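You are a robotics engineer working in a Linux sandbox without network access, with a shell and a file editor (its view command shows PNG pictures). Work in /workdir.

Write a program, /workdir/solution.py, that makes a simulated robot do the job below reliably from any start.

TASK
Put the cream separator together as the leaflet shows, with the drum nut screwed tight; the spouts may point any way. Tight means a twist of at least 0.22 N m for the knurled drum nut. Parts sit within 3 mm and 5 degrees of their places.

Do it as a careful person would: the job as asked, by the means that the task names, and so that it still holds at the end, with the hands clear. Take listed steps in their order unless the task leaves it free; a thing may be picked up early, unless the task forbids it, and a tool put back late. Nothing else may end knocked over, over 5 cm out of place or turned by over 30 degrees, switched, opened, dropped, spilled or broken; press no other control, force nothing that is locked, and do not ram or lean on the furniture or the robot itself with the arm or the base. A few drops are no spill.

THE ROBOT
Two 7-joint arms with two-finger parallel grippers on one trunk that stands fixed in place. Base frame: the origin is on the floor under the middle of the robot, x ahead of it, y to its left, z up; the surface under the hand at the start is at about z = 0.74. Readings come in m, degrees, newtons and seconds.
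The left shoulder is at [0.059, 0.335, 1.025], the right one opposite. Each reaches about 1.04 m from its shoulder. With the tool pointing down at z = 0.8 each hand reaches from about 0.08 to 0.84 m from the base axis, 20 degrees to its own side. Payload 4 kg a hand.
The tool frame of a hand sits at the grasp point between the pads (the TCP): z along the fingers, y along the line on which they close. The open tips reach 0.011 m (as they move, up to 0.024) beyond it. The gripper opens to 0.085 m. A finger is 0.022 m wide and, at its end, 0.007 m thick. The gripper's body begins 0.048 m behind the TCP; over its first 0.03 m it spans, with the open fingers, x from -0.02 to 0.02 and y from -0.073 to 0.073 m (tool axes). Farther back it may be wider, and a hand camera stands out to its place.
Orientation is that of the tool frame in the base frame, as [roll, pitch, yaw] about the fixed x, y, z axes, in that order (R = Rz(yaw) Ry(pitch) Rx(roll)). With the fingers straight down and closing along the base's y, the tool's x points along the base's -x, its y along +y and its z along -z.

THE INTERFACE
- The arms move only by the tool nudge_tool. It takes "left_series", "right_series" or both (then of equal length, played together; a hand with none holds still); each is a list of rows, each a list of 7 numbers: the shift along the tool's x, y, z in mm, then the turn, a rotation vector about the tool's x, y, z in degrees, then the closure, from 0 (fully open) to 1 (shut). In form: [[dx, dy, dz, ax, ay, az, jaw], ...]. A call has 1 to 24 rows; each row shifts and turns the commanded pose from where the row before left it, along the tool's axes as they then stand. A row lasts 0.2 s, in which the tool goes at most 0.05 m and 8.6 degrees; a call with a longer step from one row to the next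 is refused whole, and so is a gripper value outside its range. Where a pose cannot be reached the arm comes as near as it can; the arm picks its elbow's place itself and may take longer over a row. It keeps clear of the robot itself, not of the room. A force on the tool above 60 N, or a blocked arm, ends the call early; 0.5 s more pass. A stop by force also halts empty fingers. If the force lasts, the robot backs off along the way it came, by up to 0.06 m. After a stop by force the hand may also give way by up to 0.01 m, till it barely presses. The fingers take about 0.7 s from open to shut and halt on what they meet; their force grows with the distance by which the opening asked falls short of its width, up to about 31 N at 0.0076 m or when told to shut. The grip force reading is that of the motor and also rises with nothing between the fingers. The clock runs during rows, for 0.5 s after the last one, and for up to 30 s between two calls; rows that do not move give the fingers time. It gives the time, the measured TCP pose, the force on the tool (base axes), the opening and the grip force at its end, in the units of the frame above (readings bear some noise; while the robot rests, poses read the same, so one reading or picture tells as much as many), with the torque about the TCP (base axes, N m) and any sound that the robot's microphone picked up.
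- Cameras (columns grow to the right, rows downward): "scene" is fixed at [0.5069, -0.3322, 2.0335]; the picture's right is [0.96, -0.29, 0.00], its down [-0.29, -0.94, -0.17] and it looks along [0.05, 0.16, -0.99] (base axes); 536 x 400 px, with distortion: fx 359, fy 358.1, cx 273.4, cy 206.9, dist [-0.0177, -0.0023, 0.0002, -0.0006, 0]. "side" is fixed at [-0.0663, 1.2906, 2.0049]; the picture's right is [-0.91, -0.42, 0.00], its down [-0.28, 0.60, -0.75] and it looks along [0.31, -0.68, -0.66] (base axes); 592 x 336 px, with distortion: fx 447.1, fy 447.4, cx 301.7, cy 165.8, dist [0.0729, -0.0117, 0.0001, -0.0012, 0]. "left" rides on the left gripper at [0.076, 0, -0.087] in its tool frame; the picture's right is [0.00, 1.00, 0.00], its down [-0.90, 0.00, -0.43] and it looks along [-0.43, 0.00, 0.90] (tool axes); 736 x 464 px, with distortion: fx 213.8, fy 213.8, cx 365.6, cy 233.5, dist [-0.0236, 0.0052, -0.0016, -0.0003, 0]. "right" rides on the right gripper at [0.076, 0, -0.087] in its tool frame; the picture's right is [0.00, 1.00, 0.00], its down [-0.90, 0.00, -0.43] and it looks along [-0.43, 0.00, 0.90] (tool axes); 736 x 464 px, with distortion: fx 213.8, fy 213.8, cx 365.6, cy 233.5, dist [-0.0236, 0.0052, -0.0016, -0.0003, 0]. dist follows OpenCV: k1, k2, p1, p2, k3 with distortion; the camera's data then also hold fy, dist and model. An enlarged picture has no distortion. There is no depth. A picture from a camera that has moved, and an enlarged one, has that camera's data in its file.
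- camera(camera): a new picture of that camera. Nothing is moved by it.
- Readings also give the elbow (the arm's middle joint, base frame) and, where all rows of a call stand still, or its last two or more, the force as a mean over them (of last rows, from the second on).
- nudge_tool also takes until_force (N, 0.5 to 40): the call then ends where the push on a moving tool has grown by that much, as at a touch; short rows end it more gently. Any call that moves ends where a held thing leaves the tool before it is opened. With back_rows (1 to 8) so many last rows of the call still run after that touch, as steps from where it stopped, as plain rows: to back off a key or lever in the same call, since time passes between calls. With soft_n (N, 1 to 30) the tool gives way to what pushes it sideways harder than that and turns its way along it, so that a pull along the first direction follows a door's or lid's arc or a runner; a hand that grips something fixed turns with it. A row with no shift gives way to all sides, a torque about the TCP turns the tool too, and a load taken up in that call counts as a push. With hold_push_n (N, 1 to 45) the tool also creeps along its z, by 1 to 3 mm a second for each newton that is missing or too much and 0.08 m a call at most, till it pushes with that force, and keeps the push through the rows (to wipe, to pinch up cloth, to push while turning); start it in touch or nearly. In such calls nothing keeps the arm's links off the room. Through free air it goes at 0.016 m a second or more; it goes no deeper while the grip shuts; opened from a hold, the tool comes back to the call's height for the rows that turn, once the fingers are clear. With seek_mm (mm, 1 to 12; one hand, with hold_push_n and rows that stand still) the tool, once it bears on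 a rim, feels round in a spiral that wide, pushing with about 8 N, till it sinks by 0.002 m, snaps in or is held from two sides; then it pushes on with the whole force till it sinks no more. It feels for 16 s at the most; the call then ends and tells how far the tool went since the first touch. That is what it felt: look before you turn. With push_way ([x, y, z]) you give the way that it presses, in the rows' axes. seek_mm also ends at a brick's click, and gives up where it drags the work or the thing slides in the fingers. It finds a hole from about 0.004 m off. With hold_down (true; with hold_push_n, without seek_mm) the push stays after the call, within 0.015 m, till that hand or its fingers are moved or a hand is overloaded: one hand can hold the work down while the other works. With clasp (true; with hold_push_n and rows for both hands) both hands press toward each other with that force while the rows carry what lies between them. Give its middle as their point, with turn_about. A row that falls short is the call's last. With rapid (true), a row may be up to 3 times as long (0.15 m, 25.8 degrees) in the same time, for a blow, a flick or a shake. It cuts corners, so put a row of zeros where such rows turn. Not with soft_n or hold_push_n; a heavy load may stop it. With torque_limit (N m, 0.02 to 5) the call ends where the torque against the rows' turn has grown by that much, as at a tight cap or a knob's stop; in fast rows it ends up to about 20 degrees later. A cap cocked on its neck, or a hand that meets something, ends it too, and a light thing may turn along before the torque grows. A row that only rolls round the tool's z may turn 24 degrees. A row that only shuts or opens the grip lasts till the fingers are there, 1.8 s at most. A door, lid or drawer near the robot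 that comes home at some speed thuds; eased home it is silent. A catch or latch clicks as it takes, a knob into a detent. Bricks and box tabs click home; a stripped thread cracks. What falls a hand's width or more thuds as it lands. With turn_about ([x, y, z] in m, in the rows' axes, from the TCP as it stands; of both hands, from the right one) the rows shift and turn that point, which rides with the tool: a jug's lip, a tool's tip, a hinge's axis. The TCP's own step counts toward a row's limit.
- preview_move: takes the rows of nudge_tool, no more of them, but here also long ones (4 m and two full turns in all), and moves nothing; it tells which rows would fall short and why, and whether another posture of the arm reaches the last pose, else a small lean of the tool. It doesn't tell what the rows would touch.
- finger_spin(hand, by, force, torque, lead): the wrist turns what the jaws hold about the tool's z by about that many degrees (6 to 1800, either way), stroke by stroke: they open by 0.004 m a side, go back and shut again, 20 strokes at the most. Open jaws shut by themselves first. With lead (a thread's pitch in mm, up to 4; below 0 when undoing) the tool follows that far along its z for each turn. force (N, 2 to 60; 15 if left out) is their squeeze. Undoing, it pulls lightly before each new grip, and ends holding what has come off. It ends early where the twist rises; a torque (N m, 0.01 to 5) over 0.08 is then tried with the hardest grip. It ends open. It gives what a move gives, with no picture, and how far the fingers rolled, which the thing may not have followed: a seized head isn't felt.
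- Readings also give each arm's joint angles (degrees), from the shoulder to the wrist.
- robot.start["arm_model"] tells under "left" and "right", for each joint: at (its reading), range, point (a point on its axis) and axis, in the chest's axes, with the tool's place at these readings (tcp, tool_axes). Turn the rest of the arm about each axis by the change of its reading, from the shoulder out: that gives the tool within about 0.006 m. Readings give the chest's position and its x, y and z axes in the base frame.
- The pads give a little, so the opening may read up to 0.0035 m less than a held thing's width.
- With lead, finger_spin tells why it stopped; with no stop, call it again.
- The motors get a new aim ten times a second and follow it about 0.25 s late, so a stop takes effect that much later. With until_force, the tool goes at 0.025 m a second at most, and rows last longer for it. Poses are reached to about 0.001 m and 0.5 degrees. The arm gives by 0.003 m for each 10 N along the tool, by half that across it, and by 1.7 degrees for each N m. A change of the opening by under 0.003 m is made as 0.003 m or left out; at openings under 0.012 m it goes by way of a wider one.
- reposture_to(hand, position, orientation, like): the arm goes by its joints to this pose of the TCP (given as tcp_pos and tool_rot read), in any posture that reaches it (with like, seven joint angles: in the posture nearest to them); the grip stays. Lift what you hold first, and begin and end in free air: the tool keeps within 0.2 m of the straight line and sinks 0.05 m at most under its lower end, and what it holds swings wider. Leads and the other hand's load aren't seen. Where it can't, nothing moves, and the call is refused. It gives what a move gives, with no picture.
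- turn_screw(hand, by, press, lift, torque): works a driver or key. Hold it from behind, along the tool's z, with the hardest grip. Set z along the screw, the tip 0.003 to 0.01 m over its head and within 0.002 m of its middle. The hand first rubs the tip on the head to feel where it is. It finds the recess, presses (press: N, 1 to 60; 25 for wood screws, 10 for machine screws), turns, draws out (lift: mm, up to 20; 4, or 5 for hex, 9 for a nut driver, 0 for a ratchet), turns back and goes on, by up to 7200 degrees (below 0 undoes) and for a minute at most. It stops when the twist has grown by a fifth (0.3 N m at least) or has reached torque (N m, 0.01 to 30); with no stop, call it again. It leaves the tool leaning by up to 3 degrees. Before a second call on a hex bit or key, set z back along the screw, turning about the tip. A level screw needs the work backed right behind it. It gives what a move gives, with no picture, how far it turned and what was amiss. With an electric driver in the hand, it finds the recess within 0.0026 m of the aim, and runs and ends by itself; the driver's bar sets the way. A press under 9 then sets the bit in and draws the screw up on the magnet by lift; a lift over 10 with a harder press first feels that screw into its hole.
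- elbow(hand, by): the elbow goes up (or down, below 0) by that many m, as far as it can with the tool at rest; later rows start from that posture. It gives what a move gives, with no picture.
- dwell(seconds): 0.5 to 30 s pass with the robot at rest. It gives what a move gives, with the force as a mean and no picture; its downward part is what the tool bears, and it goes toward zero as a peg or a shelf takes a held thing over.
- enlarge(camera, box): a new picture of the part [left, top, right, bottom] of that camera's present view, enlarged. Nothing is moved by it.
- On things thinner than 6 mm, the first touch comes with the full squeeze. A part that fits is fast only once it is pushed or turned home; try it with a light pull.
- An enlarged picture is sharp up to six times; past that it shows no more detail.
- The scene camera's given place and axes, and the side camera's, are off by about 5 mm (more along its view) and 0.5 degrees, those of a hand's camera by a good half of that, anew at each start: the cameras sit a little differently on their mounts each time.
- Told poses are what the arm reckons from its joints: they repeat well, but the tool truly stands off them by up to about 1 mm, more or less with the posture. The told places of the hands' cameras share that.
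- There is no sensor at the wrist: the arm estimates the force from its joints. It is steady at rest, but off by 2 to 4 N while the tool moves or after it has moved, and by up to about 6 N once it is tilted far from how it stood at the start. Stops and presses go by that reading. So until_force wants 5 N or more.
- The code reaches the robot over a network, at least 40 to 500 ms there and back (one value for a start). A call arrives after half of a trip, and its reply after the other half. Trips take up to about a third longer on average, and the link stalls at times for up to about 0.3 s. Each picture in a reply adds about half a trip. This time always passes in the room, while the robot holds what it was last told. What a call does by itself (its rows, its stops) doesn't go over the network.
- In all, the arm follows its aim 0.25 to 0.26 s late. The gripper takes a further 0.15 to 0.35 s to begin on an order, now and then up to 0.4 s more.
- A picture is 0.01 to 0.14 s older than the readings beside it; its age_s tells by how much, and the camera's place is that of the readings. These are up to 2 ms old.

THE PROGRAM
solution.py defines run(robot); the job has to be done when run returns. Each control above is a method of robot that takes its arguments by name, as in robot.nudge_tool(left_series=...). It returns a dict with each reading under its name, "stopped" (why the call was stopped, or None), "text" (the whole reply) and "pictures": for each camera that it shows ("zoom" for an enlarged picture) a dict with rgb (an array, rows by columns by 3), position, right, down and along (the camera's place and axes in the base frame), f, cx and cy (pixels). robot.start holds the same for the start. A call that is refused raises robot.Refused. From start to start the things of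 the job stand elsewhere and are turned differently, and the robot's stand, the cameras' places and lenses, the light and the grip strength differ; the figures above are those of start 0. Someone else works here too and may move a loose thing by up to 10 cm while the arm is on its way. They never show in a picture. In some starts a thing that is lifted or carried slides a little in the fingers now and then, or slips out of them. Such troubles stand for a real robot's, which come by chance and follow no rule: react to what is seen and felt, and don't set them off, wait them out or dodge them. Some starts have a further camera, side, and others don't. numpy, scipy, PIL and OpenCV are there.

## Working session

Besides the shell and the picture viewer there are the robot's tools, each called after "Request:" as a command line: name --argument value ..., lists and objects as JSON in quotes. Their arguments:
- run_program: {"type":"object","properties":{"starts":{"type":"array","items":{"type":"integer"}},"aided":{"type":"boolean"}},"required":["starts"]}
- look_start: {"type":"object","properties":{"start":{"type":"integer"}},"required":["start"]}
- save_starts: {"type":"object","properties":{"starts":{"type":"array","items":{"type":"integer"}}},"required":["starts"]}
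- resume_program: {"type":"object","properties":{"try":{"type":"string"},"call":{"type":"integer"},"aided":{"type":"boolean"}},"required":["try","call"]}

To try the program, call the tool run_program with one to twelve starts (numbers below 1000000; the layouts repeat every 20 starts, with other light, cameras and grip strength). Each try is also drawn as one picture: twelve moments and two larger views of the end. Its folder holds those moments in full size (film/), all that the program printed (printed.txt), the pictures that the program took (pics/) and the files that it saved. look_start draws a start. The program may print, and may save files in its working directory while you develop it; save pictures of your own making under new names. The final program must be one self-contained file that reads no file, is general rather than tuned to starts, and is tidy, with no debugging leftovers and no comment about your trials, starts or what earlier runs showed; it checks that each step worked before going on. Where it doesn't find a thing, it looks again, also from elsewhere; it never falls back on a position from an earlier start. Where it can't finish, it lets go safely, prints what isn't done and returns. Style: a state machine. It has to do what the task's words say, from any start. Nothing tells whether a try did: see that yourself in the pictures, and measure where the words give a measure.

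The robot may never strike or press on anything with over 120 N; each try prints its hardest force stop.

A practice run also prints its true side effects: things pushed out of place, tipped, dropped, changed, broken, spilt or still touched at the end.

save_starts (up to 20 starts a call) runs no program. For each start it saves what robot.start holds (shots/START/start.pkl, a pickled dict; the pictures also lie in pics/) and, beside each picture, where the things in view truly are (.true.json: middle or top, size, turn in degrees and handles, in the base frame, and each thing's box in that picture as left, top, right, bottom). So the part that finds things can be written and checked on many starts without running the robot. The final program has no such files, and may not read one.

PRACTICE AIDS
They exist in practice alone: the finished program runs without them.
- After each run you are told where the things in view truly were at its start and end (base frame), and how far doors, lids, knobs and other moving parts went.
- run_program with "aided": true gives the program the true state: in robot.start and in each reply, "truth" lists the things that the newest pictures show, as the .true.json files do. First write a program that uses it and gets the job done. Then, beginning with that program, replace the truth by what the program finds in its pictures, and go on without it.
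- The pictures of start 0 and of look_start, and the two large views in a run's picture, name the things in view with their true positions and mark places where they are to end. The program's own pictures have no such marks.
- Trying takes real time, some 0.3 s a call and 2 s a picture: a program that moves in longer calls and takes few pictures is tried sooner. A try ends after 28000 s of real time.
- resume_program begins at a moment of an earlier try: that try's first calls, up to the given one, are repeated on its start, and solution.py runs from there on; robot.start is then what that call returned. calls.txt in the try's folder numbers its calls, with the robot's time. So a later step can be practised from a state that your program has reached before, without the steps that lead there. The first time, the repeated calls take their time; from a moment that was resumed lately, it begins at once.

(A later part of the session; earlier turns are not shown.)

```bash
cd /workdir && ls && wc -l src/* dev/hooks.py && cat src/10_geom.py src/15_shapes.py
```

```text
backup
dev
pics
runs
shots
solution.py
src
start0
   76 src/10_geom.py
  171 src/15_shapes.py
  206 src/20_arm.py
  179 src/30_vision.py
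  226 src/35_find.py
  237 src/40_plan.py
  546 src/50_job.py
   96 dev/hooks.py
 1737 total
"""Puts the cream separator together as its leaflet shows.

The hand cameras find every part by fitting its known circular edges. Each part is taken
with the hand, heading and lean that reach both it and the separator, is measured again in
the fingers, is lowered by touch, and is checked on its seat before the next one follows.
Lengths are in metres unless a table says millimetres; angles are in degrees.
"""
from enum import Enum, auto
from itertools import product

import cv2
import numpy as np
from scipy.spatial.transform import Rotation

MM = 0.001
TABLE = 0.74
UP = np.array([0.0, 0.0, 1.0])
HANDS = ("left", "right")


class Trouble(Exception):
    """A step did not work; the message says how."""


# ---------------------------------------------------------------- rotations

def turn(vector):
    """Rotation matrix of a rotation vector given in degrees."""
    return Rotation.from_rotvec(np.radians(vector)).as_matrix()


def turn_vector(matrix):
    return np.degrees(Rotation.from_matrix(matrix).as_rotvec())


def unit(v):
    return v / np.maximum(np.linalg.norm(v, axis=-1, keepdims=True), 1e-12)


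def level(heading):
    """Horizontal unit vector(s) that point to a heading."""
    a = np.radians(heading)
    return np.stack([np.cos(a), np.sin(a), np.zeros_like(a)], axis=-1)


def heading_of(v):
    return np.degrees(np.arctan2(v[..., 1], v[..., 0]))


def wrap(angle):
    return (angle + 180.0) % 360.0 - 180.0


def attitude(heading, lean):
    """Tool axes with the camera side to `heading` and the fingers leaning that way."""
    heading, lean = np.broadcast_arrays(np.asarray(heading, float), np.radians(lean))
    out, lean = level(heading), lean[..., None]
    x = out * np.cos(lean) + UP * np.sin(lean)
    z = out * np.sin(lean) - UP * np.cos(lean)
    return np.stack([x, np.cross(z, x), z], axis=-1)


def tool_heading(axes):
    return heading_of(axes[..., 1]) + 90.0


def swing(start, end):
    """The shortest rotation that takes one unit vector to another."""
    axis = np.cross(start, end)
    return turn(unit(axis) * np.degrees(np.arctan2(np.linalg.norm(axis), start @ end)))


def signed_angle(a, b, axis):
    return np.degrees(np.arctan2((np.cross(a, b) * axis).sum(-1), (a * b).sum(-1)))


# ---------------------------------------------------------------- the parts' shapes

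def box_points(low, high, spacing):
    """Points on the faces of a box."""
    counts = np.ceil(np.subtract(high, low) / spacing).astype(int) + 1
    index = np.indices(counts).reshape(3, -1).T
    index = index[((index == 0) | (index == counts - 1)).any(axis=1)]
    return low + index / np.maximum(counts - 1, 1) * np.subtract(high, low)


def box_silhouette(box, camera):
    """The edges of a box between a face that a camera sees and one that it doesn't."""
    facing = np.array([camera < box[0], camera > box[1]])
    for along in range(3):
        a, b = (along + 1) % 3, (along + 2) % 3
        for side_a, side_b in np.ndindex(2, 2):
            if facing[side_a, a] != facing[side_b, b]:
                line = box * 0.85 + box[::-1] * 0.15
                line[:, a], line[:, b] = box[side_a, a], box[side_b, b]
                yield line


def ring(radius, height, count):
    around = level((np.arange(count) + 0.5) * 360.0 / count)
    return radius * around + height * UP, np.cross(UP, around)


class Shape:
    """A body that is round about its z axis, but for some boxes. All arguments are in mm.

    outline: (radius, height) corners of its section; circles: its sharp round edges;
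    flanks: smooth sides whose silhouettes show; boxes: (low, high) corners, whose silhouettes
    count if the body has no paint; paint: (radius, height, colour) of a face seen from above.
    """
    CELL = 0.5 * MM

    def __init__(self, name, outline=(), circles=(), flanks=(), boxes=(), paint=None):
        self.name, self.paint = name, paint
        self.outline = np.reshape(outline, (-1, 2)) * MM
        self.circles = np.reshape(circles, (-1, 2)) * MM
        self.flanks = np.reshape(flanks, (-1, 2, 2)) * MM
        self.boxes = np.reshape(boxes, (-1, 2, 3)) * MM
        self.radius, self.height = self.outline.max(axis=0, initial=0.0)
        self.section = np.zeros((int(self.height / self.CELL) + 3,
                                 int(self.radius / self.CELL) + 3), np.uint8)
        if len(outline):
            cv2.fillPoly(self.section, [np.int32(np.round(self.outline / self.CELL)) + [0, 1]], 1)
            self.section = cv2.erode(self.section, np.ones((3, 3), np.uint8))
        self.cloud = self.surface(1.8 * MM)
        self.probe = self.surface(7 * MM)
        self.size = np.linalg.norm(self.probe, axis=1).max()

    def surface(self, spacing):
        points = [box_points(low, high, spacing) for low, high in self.boxes]
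        for a, b in zip(self.outline, np.roll(self.outline, -1, axis=0)):
            for r, z in np.linspace(a, b, int(np.linalg.norm(b - a) / spacing) + 1, endpoint=False):
                points.append(ring(r, z, int(2 * np.pi * r / spacing) + 1)[0])
        return np.vstack(points)

    def holds(self, points):
        """Which points lie inside the body."""
        rows, columns = self.section.shape
        row = np.clip(points[..., 2] / self.CELL + 1.5, 0, rows - 1).astype(int)
        radius = np.hypot(points[..., 0], points[..., 1])
        inside = self.section[row, np.minimum(radius / self.CELL + 0.5, columns - 1).astype(int)] > 0
        for low, high in self.boxes:
            inside |= ((points > low + self.CELL) & (points < high - self.CELL)).all(axis=-1)
        return inside

    def edges(self, camera):
        """Points on the edges that a camera may see, and the edges' directions there."""
        pieces = [ring(r, z, int(np.clip(1.5 * r / MM + 12, 20, 80))) for r, z in self.circles]
        lines = [] if self.paint else [l for box in self.boxes for l in box_silhouette(box, camera)]
        for (r0, z0), (r1, z1) in self.flanks:
            cosine = (r0 + (r1 - r0) * (camera[2] - z0) / (z1 - z0)) / (np.hypot(*camera[:2]) + MM)
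            if abs(cosine) < 0.9:
                apart = np.degrees(np.arccos(cosine)) * np.array([-1, 1])
                for out in level(heading_of(camera) + apart):
                    lines.append((r0 * out + z0 * UP, r1 * out + z1 * UP))
        for a, b in lines:
            count = int(np.linalg.norm(b - a) / (3 * MM)) + 2
            pieces.append((np.linspace(a, b, count), np.tile(unit(b - a), (count, 1))))
        return np.vstack([p for p, _ in pieces]), np.vstack([d for _, d in pieces])


def spout(name, inside, circles, nozzle, paint):
    outline = [(58.5, 0), (58.5, 6), (64, 6), (64, 32), (61, 32), (60, 31), *inside]
    return Shape(name, outline, [(64, 32), (60, 31), *circles],
                 boxes=[((63, -13, 4), (64 + nozzle, 13, 24))], paint=paint)


MOTOR = Shape("motor base",
              [(0, 0), (86, 0), (86, 14), (66, 80), (66, 112), (62, 112), (60, 110), (60, 86),
               (20, 86), (20, 90), (6, 90), (6, 98), (0, 98)],
              [(66, 112), (60, 110), (20, 90)], paint=(40, 86, "red"))
DRUM_BASE = Shape("drum base", [(0, 0), (40, 0), (40, 12), (8, 12), (8, 90), (6, 93), (0, 93)],
                  [(40, 12), (6, 93)], [((8, 20), (8, 76))], paint=(26, 12, "grey"))
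DISTRIBUTOR = Shape("distributor",
                    [(8.5, 0), (28, 0), (28, 1), (16, 16), (12, 16), (12, 55), (10.3, 57), (8.5, 57)],
                    [(28, 1), (16, 16), (8.5, 57)], [((12, 20), (12, 52))], paint=(22, 8, "brass"))
DISC = Shape("cone disc", [(12.6, 0), (29, 0), (29, 0.8), (16.7, 16), (12.6, 16)],
             [(29, 0.8), (16.7, 16), (12.6, 16)], paint=(14.7, 16, "grey"))
PARTING_CONE = Shape("parting cone",
                     [(12.6, 0), (29, 0), (29, 0.8), (17.2, 15.5), (17.2, 27), (12.6, 27)],
                     [(29, 0.8), (17, 26.7), (12.6, 27)], paint=(15, 27, "blue"))
HOOD = Shape("drum hood",
             [(8.6, 0), (37.5, 0), (37.5, 38), (20.5, 58), (21.6, 59), (21.6, 68), (8.6, 68)],
             [(21.6, 67.5), (8.6, 68)], [((37.5, 4), (37.5, 34))], paint=(15, 68, "grey"))
NUT = Shape("drum nut", [(8.4, 0), (17, 0), (17, 16), (8.4, 16)],
            [(16.7, 16), (8.4, 16)], paint=(12.5, 16, "brass"))
SKIM_SPOUT = spout("skim spout", [(60, 9), (44, 9), (44, 28.4), (40.8, 28.4), (40.8, 0)],
                   [(44, 28.4), (40.8, 28.4)], 61, (62.3, 32, "grey"))
CREAM_SPOUT = spout("cream spout", [(60, 10), (48.5, 10), (31, 28.6), (27.7, 28.4), (45, 0)],
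                    [(27.7, 28.4)], 46, (40, 20, "yellow"))
CHAMBER = Shape("float chamber",
                [(4.8, 0), (58.5, 0), (58.5, 6), (64, 6), (64, 68), (61, 68), (60, 67), (60, 35.4),
                 (30.7, 35.4), (30.7, 40), (27, 39), (27, 35.4), (4.8, 35.4)],
                [(64, 68), (60, 67), (30.7, 40), (4.8, 35.4)], paint=(16, 35.4, "grey"))
FLOAT = Shape("float", [(0, 0), (26, 0), (26, 18), (24, 20), (0, 20)],
              [(26, 18), (26, 0)], paint=(14, 20, "orange"))
BOWL = Shape("bowl",
             [(7.5, 0), (58.5, 0), (58.5, 6), (64, 6), (64, 15), (100, 62), (100, 102), (96, 102),
              (96, 62), (58, 12), (12, 12), (12, 25), (7.5, 25)],
             [(100, 102), (96, 102), (7.5, 25)], paint=(98, 102, "grey"))
TAP = Shape("tap",
            [(0, 0), (5, 0), (7.2, 5), (7.2, 17.3), (12, 17.3), (12, 21.4), (4.2, 21.4), (4.2, 104), (0, 104)],
            [(11.9, 17.3), (11.9, 21.4), (5, 0)], [((4.2, 28), (4.2, 100)), ((7.2, 6), (7.2, 16))],
            [((-5.8, -20.9, 103.5), (5.8, 20.9, 121.3))])
STAND = Shape("stand", [(0, 0), (30, 0), (30, 6), (15.5, 6), (15.5, 26), (8.5, 26), (8.5, 6), (0, 6)],
              [(30, 6), (15.5, 26), (8.5, 26)], paint=(23, 6, "wood"))
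PEG = Shape("peg", [(0, 0), (11.4, 0), (11.4, 41), (0, 41)], boxes=[((-38, -38, 0), (38, 38, 10))])
LEAFLET = Shape("leaflet", boxes=[((-4, -214, 0), (2, 214, 330))])
NOZZLES = {shape: Shape("nozzle", boxes=shape.boxes / MM) for shape in (SKIM_SPOUT, CREAM_SPOUT)}
PEG_SHELF, PEG_PITCH, TAP_MIDDLE = 23 * MM, 88 * MM, 60.5 * MM

# The leaflet's steps: each part, and the height in mm over the table at which its foot ends.
STEPS = [(MOTOR, 0), (DRUM_BASE, 90), (DISTRIBUTOR, 101.5), *[(DISC, 104 + 3.85 * k) for k in range(8)],
         (PARTING_CONE, 134.8), (HOOD, 101.3), (NUT, 169.1), (SKIM_SPOUT, 106), (CREAM_SPOUT, 131.8),
         (CHAMBER, 158), (FLOAT, 194), (BOWL, 220), (TAP, 227.7)]
ORDER = [shape for shape, _ in STEPS]


class Thing:
    """A shape at a place; `axes` turns the shape's own axes into the base frame."""

    def __init__(self, shape, place, axes=None):
        self.shape, self.place = shape, np.array(place, float)
        self.axes = np.eye(3) if axes is None else axes

    def to_base(self, points):
        return self.place + points @ self.axes.T

    def to_own(self, points):
        return (points - self.place) @ self.axes

    def carried(self, place, axes):
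        """The thing in the base frame, if it is given in a frame that stands at this pose."""
        return Thing(self.shape, place + axes @ self.place, axes @ self.axes)

    def seen_from(self, place, axes):
        return Thing(self.shape, (self.place - place) @ axes, axes.T @ self.axes)

    @property
    def middle(self):
        return self.to_base(self.shape.height / 2 * UP)

    @property
    def tilt(self):
        return float(np.degrees(np.arccos(np.clip(self.axes[2, 2], -1, 1))))
```

```bash
cd /workdir && cat src/20_arm.py src/30_vision.py
```

```text
# ---------------------------------------------------------------- the arms

UPPER_ARM, FOREARM, WRIST_TO_TCP = 0.4208, 0.3143, 0.3095
FULL_OPENING = 0.085
CAMERA_PLACE = np.array([0.0763, 0.0, -0.0867])
CAMERA_AXES = np.array([[0.0, 1.0, 0.0], [-0.9026, 0.0, -0.4305], [-0.4305, 0.0, 0.9026]])


def tip_reach(opening):
    """How far the finger tips reach beyond the TCP."""
    return np.sqrt(0.057 ** 2 - (opening / 2 - 0.006) ** 2) - 0.033


def hand_boxes(opening):
    """Boxes, in the tool frame, round the pads, the gripper's front, and all that is behind it."""
    half, tip = opening / 2 / MM, tip_reach(opening) / MM

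    def both_sides(*boxes):
        return [((x0, min(s * y0, s * y1), z0), (x1, max(s * y0, s * y1), z1))
                for (x0, y0, z0), (x1, y1, z1) in boxes for s in (1, -1)]

    pads = both_sides(((-11, half, tip - 7), (11, half + 7, tip)),
                      ((-11, half, tip - 38), (11, half + 13, tip - 7)))
    front = both_sides(((-14, half + 2, tip - 48), (14, half + 22, tip - 38)),
                       ((-19, half, tip - 68), (19, half + 32, tip - 48)))
    front.append(((-20, -40, -70), (20, 40, -48)))
    back = [((-20, -70, -95), (20, 70, -62)), ((-38, -38, -150), (38, 38, -84)),
            ((-55, -20, -120), (-38, 20, -84)), ((38, -13, -120), (98, 13, -83)),
            ((38, -45, -165), (78, 45, -136))]
    return [np.array(boxes) * MM for boxes in (pads, front, back)]


def hand_points(opening):
    """Points on the pads, and points on the rest of the hand and the wrist."""
    pads, front, back = hand_boxes(opening)
    wrist = [ring(0.04 if z > -0.26 else 0.055, z, 12)[0] for z in np.arange(-0.36, -0.15, 0.02)]
    return (np.vstack([box_points(*box, 0.007) for box in pads]),
            np.vstack([box_points(*box, 0.015) for box in (*front, *back)] + wrist))


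def line(start, end, step=0.045, angle=8.0):
    """Evenly spaced poses from start (left out) to end."""
    (p0, a0), (p1, a1) = start, end
    rotation = turn_vector(a0.T @ a1)
    count = int(np.ceil(max(np.linalg.norm(p1 - p0) / step, np.linalg.norm(rotation) / angle, 1e-6)))
    share = np.arange(1, count + 1)[:, None] / count
    return list(zip(p0 + share * (p1 - p0), a0 @ turn(share * rotation)))


class Arm:
    """One arm: its readings, what it can reach, and its moves."""

    def __init__(self, robot, readings, side):
        self.robot, self.readings, self.side = robot, readings, side
        self.outward = 1.0 if side == "left" else -1.0
        model = robot.start["arm_model"][side]
        self.shoulder = np.add(model["point"][1], robot.start["chest position"])
        self.opening, self.load = FULL_OPENING, None
        self.mount, self.offset, self.wood = np.zeros(6), np.zeros(3), None
        self.lens = robot.start["pictures"][side]

    def read(self, name):
        return np.array(self.readings[f"{self.side}_{name}"], float)

    @property
    def place(self):
        return self.read("tcp_pos") + self.offset

    @property
    def axes(self):
        return Rotation.from_euler("xyz", self.read("tool_rot"), degrees=True).as_matrix()

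    @property
    def width(self):
        return float(self.read("grip_width"))

    @property
    def held(self):
        """The load, as a thing in the base frame."""
        return self.load.carried(self.place, self.axes)

    def limbs(self, wrist):
        """The elbow's axis and the forearm's direction for places of the wrist, with the elbow up."""
        reach = np.linalg.norm(wrist - self.shoulder, axis=-1, keepdims=True)
        out = (wrist - self.shoulder) / reach
        hinge = unit(np.cross(UP, out))
        run = (UPPER_ARM ** 2 - FOREARM ** 2 + reach ** 2) / (2 * reach)
        rise = np.sqrt(np.maximum(UPPER_ARM ** 2 - run ** 2, 0.0))
        return hinge, unit((reach - run) * out - rise * np.cross(out, hinge))

    def posture(self, place, axes):
        """The wrist's place and its three angles at poses of the tool."""
        along = axes[..., 2]
        wrist = place - WRIST_TO_TCP * along
        hinge, forearm = self.limbs(wrist)
        pivot = unit(np.cross(forearm, along))
        bend = np.degrees(np.arccos(np.clip((forearm * along).sum(-1), -1, 1)))
        return wrist, signed_angle(hinge, pivot, forearm), bend, signed_angle(-pivot, axes[..., 1], along)

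    def poses(self, wrists, angles):
        """The tool's poses at places and angles of the wrist."""
        def turned(vectors, about, by):
            return (turn(about * by[:, None]) @ vectors[..., None])[..., 0]

        hinge, forearm = self.limbs(wrists)
        pivot = turned(hinge, forearm, angles[:, 0])
        along = turned(forearm, pivot, angles[:, 1])
        across = turned(-pivot, along, angles[:, 2])
        return wrists + WRIST_TO_TCP * along, np.stack([np.cross(across, along), across, along], axis=-1)

    def forearm(self, place, axes):
        """Points on the middle line of the forearm."""
        wrist = place - WRIST_TO_TCP * axes[..., 2]
        return wrist[..., None, :] - np.linspace(0, FOREARM, 8)[:, None] * self.limbs(wrist)[1][..., None, :]

    def ease(self, place, axes):
        """Room that poses leave to the arm's limits: below 0 none, from 1 on plenty."""
        wrist, twist, bend, roll = self.posture(place, axes)
        reach = np.linalg.norm(wrist - self.shoulder, axis=-1)
        return np.min([(0.728 - reach) / 0.035, (reach - 0.27) / 0.06, (113 - bend) / 12,
                       (bend - 14) / 20, (125 - abs(twist)) / 40, (160 - abs(roll)) / 50,
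                       (wrist[..., 0] - 0.17) / 0.08], axis=0)

    def row(self, shift=(0, 0, 0), rotation=(0, 0, 0)):
        closure = np.clip(1 - self.opening / FULL_OPENING, 0, 1)
        return [float(v) for v in (*np.divide(shift, MM), *rotation, closure)]

    def rows(self, poses):
        p0, a0, rows = self.place, self.axes, []
        for p1, a1 in poses:
            rows.append(self.row(a0.T @ (p1 - p0), turn_vector(a0.T @ a1)))
            p0, a0 = p1, a1
        return rows

    def call(self, control, **arguments):
        reply = getattr(self.robot, control)(**arguments)
        self.readings.update(reply)
        return reply

    def play(self, rows, **options):
        """Runs rows; returns why they were stopped, or None."""
        for first in range(0, len(rows), 24):
            series = {f"{self.side}_series": rows[first:first + 24]}
            stopped = self.call("nudge_tool", **series, **options)["stopped"]
            if stopped:
                return stopped
        return None

    def move(self, *waypoints, step=0.045, **options):
        """Goes through (place, axes) waypoints; returns why it was stopped, or None."""
        poses, last = [], (self.place, self.axes)
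        for waypoint in waypoints:
            poses += line(last, waypoint, step)
            last = waypoint
        return self.play(self.rows(poses), **options)

    def grip(self, opening):
        self.opening = opening
        self.play([self.row()])

    def miss(self, place, axes):
        """How far the tool is from a pose, in metres and degrees."""
        return np.linalg.norm(place - self.place), np.linalg.norm(turn_vector(self.axes.T @ axes))

    def repose(self, place, axes):
        """Goes to a pose by the joints, in the posture with the elbow up."""
        wrist, twist, bend, roll = self.posture(place, axes)
        span = wrist - self.shoulder
        reach = np.linalg.norm(span)
        raised = np.arccos(np.clip((UPPER_ARM ** 2 + reach ** 2 - FOREARM ** 2) / (2 * UPPER_ARM * reach), -1, 1))
        flexed = np.arccos(np.clip((reach ** 2 - UPPER_ARM ** 2 - FOREARM ** 2) / (2 * UPPER_ARM * FOREARM), -1, 1))
        like = [-self.outward * heading_of(span), np.degrees(np.arccos(span[2] / reach) - raised), 0.0,
                np.degrees(flexed), self.outward * twist, bend, self.outward * roll]
        self.call("reposture_to", hand=self.side, position=place.tolist(), like=[float(a) for a in like],
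                  orientation=Rotation.from_matrix(axes).as_euler("xyz", degrees=True).tolist())

    def look(self, points=None):
        """An enlarged view that takes in some points, or else all that lies ahead of the fingers."""
        size = np.array(self.lens["rgb"].shape[1::-1])
        if points is None:
            box = [0.213 * size[0], 0, 0.787 * size[0], 0.574 * size[1]]
        else:
            seen = ((points - self.place) @ self.axes - CAMERA_PLACE) @ CAMERA_AXES.T
            pixels = self.lens["f"] * seen[:, :2] / np.maximum(seen[:, 2:], 0.02)
            pixels = np.clip(pixels + [self.lens["cx"], self.lens["cy"]], 0, size)
            low, high = pixels.min(axis=0), pixels.max(axis=0)
            half = size / 2 * np.clip(((high - low + 24) / size).max(), 1 / 4.5, 1.0)
            middle = np.clip((low + high) / 2, half, size - half)
            box = [*(middle - half), *(middle + half)]
        picture = self.robot.enlarge(camera=self.side, box=[int(round(v)) for v in box])["pictures"]["zoom"]
        # The picture's own pose is newer than the readings, and the one that sightings refer to.
        axes = np.array([picture[name] for name in ("right", "down", "along")]).T @ CAMERA_AXES
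        self.readings[f"{self.side}_tool_rot"] = Rotation.from_matrix(axes).as_euler("xyz", degrees=True)
        self.offset += picture["position"] - self.axes @ CAMERA_PLACE - self.place
        pads, front, _ = hand_boxes(self.width)
        return View(picture, self, [self.place + box_points(low - MM, high + MM, 1.0) @ self.axes.T
                                    for low, high in (*pads, *front)])

    def swivel(self):
        """How far the elbow has swung from its highest place."""
        out = unit(self.place - WRIST_TO_TCP * self.axes[:, 2] - self.shoulder)
        elbow = self.read("elbow") - self.shoulder
        top, elbow = UP - out * out[2], elbow - out * (out @ elbow)
        return float(signed_angle(top, elbow, out))


# ---------------------------------------------------------------- seeing

def sample(image, pixels):
    pixels = np.float32(pixels)
    flat = pixels.reshape(-1, pixels.shape[-2], 2)
    return cv2.remap(image, flat, None, cv2.INTER_LINEAR).reshape(*pixels.shape[:-1], -1)


def edge_field(rgb):
    """Strength of the edges in a picture, and their directions as doubled angles."""
    smooth = cv2.GaussianBlur(np.float32(rgb), (0, 0), 0.9)
    dx, dy = cv2.Sobel(smooth, -1, 1, 0, scale=1 / 8), cv2.Sobel(smooth, -1, 0, 1, scale=1 / 8)
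    xx, yy, xy = (dx * dx).sum(-1), (dy * dy).sum(-1), (dx * dy).sum(-1)
    power = xx + yy
    floor = 3 * np.median(power[power > 0][::7]) + 6
    scale = cv2.dilate(power, np.ones((3, 3), np.uint8)) + floor
    return np.sqrt(power), np.dstack([xx - yy, 2 * xy]) / scale[..., None]


class View:
    """An enlarged picture from a hand camera, whose mount is off by the arm's `mount`."""

    def __init__(self, picture, arm, blind=None):
        self.rgb, self.arm = picture["rgb"], arm
        self.told_place = np.array(picture["position"], float)
        self.told_axes = np.array([picture[name] for name in ("right", "down", "along")], float)
        self.focal, self.centre = picture["f"], np.array([picture["cx"], picture["cy"]])
        self.strength, self.field = edge_field(self.rgb)
        self.open = np.zeros(self.rgb.shape[:2], np.uint8)
        self.open[3:-3, 3:-3] = 1
        for corners in blind or ():
            pixels = np.int32(np.clip(self.project(corners), -9000, 9000))
            cv2.fillConvexPoly(self.open, cv2.convexHull(pixels), 0)

    def camera(self, mount=None):
        mount = self.arm.mount if mount is None else mount
        return self.told_place + mount[:3] @ self.told_axes, turn(mount[3:]).T @ self.told_axes

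    def project(self, points, mount=None):
        place, axes = self.camera(mount)
        seen = (points - place) @ axes.T
        return self.centre + self.focal * seen[..., :2] / np.maximum(seen[..., 2:], 0.01)

    def shows(self, points, things=()):
        """Which points are in the picture with none of the things before them."""
        shown = sample(self.open, self.project(points))[:, 0] > 0
        rays = unit(self.camera()[0] - points)
        for thing in things:
            ahead = ((thing.place - points) * rays).sum(-1)
            apart = np.linalg.norm(points + ahead[:, None] * rays - thing.place, axis=-1)
            near = np.flatnonzero(shown & (apart < thing.shape.size))
            steps = np.arange(0, 2 * thing.shape.size, 1.5 * MM)
            steps = np.maximum(ahead[near] - thing.shape.size, 1.5 * MM)[:, None] + steps
            path = thing.to_own(points[near])[:, None] + steps[..., None] * (rays[near] @ thing.axes)[:, None]
            shown[near[thing.shape.holds(path).any(axis=1)]] = False
        return shown

    def edges(self, things, others):
        """Visible edge points of things, and second points a little farther along the edges."""
        starts, ends = [], []
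        for thing in things:
            points, directions = thing.shape.edges(thing.to_own(self.camera()[0]))
            starts.append(thing.to_base(points))
            ends.append(thing.to_base(points + 0.2 * MM * directions))
        starts, ends = np.vstack(starts), np.vstack(ends)
        shown = self.shows(starts, [*things, *others])
        return starts[shown], ends[shown]

    def normals(self, starts, ends):
        along = unit(self.project(ends) - self.project(starts))
        return np.stack([along[..., 1], -along[..., 0]], axis=-1)

    def trace(self, points, normals):
        """The picture's edges next to the points: how far along the normals, and how clear."""
        steps = np.arange(-3.0, 3.1, 0.5)
        pixels = self.project(points)[:, None] + steps[:, None] * normals[:, None]
        strength = sample(self.strength, pixels)[..., 0]
        clear = (sample(self.field, pixels) * doubled(normals)[:, None]).sum(-1)
        before, here, after = strength[:, :-2], strength[:, 1:-1], strength[:, 2:]
        peaks = np.where((here >= before) & (here > after), clear[:, 1:-1], 0.0)
        best = np.arange(len(points)), (peaks * np.exp(-steps[1:-1] ** 2 / 8)).argmax(axis=1)
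        bend = np.minimum(before[best] - 2 * here[best] + after[best], -1e-6)
        between = np.clip(0.25 * (before[best] - after[best]) / bend, -0.5, 0.5)
        return steps[1:-1][best[1]] + between, np.maximum(peaks[best], 0.0)

    def colour(self, points):
        return np.median(sample(self.rgb, self.project(points)), axis=0)


def doubled(normals):
    x, y = normals[..., 0], normals[..., 1]
    return np.stack([x * x - y * y, 2 * x * y], axis=-1)


def displaced(points, moves, pivot, frame):
    """Points after each of the moves: a shift and a turn about the pivot, in the frame's axes."""
    rotations = turn(moves[:, 3:] @ frame.T)
    return pivot + (moves[:, :3] @ frame.T)[:, None] + (points - pivot) @ rotations.transpose(0, 2, 1)


def spread(x=0.0, y=0.0, z=0.0, about_x=0.0, about_y=0.0, about_z=0.0):
    """How far a pose may be off, in mm and degrees."""
    return np.array([x * MM, y * MM, z * MM, about_x, about_y, about_z])


class Sighting:
    """Things laid onto the edges in a view by one common move.

    `things` are the moved ones; `shown` is the number of their edge points that nothing hides,
    `count` the number that the picture confirms, and `support` their share.
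    """

    def __init__(self, view, things, others, doubt, pivot=None, frame=np.eye(3)):
        self.view, self.things, self.others = view, list(things), others
        self.pivot = things[0].place if pivot is None else pivot
        self.doubt, self.frame = doubt, frame
        self.support, self.shown, self.count, self.total = 0.0, 0, 0, np.zeros(6)
        if self.search():
            self.settle()

    @property
    def thing(self):
        return self.things[0]

    def shift(self, move):
        rotation, self.total = turn(self.frame @ move[3:]), self.total + move
        pivot = self.pivot + self.frame @ move[:3]
        self.things = [Thing(t.shape, pivot + rotation @ (t.place - self.pivot), rotation @ t.axes)
                       for t in self.things]
        self.pivot = pivot

    def search(self):
        """Finds the pose roughly: the best of many random moves breed finer ones."""
        starts, ends = self.view.edges(self.things, self.others)
        if len(starts) < 8:
            return False
        keep = slice(None, None, len(starts) // 150 + 1)
        starts, normals = starts[keep], self.view.normals(starts, ends)[keep]
        probes = self.view.project(displaced(starts, np.diag(self.doubt), self.pivot, self.frame))
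        probes = ((probes - self.view.project(starts)) * normals).sum(-1)
        pixels = np.sqrt((probes ** 2).sum(axis=0).mean())
        random, best, scale = np.random.default_rng(0), np.zeros((1, 6)), 1.2
        while True:
            moves = np.repeat(best, 720 // len(best), axis=0)
            moves = np.vstack([best, moves + random.normal(size=moves.shape) * self.doubt * scale])
            blur = np.clip(0.22 * pixels * scale, 0.6, 6.0)
            field = sample(cv2.GaussianBlur(self.view.field, (0, 0), blur),
                           self.view.project(displaced(starts, moves, self.pivot, self.frame)))
            score = (field * doubled(normals)).sum(-1).mean(-1)
            score *= 1 - 0.01 * ((moves / (self.doubt + 1e-9)) ** 2).sum(-1)
            best = moves[np.argsort(-score)[:24]]
            if pixels * scale < 0.8:
                self.shift(best[0])
                return True
            scale *= 0.55

    def settle(self):
        """Finds the pose finely, by least squares on the nearest edges."""
        starts, ends = self.view.edges(self.things, self.others)
        if len(starts) < 8:
            return
        for width in (3.0, 2.0, 1.5, 1.5, 1.5):
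            normals = self.view.normals(starts, ends)
            gaps, clear = self.view.trace(starts, normals)
            pixels = self.view.project(starts)
            probes = displaced(starts, np.diag(self.doubt) * 0.01, self.pivot, self.frame)
            slopes = 100 * ((self.view.project(probes) - pixels) * normals).sum(-1)
            weights = clear * np.maximum(1 - (gaps / width) ** 2, 0) ** 2
            step = np.linalg.solve((slopes * weights) @ slopes.T + np.eye(6),
                                   slopes @ (weights * gaps) - self.total / (self.doubt + 1e-9))
            move = step * self.doubt
            starts, ends = (displaced(p, move[None], self.pivot, self.frame)[0] for p in (starts, ends))
            self.shift(move)
        found = (clear > 0.4) & (abs(gaps) < 1.3)
        self.support, self.shown, self.count = float(found.mean()), len(found), int(found.sum())
        self.points, self.normals = starts[found] - self.thing.place, normals[found]
        self.targets = ((pixels * normals).sum(-1) + gaps)[found]
```

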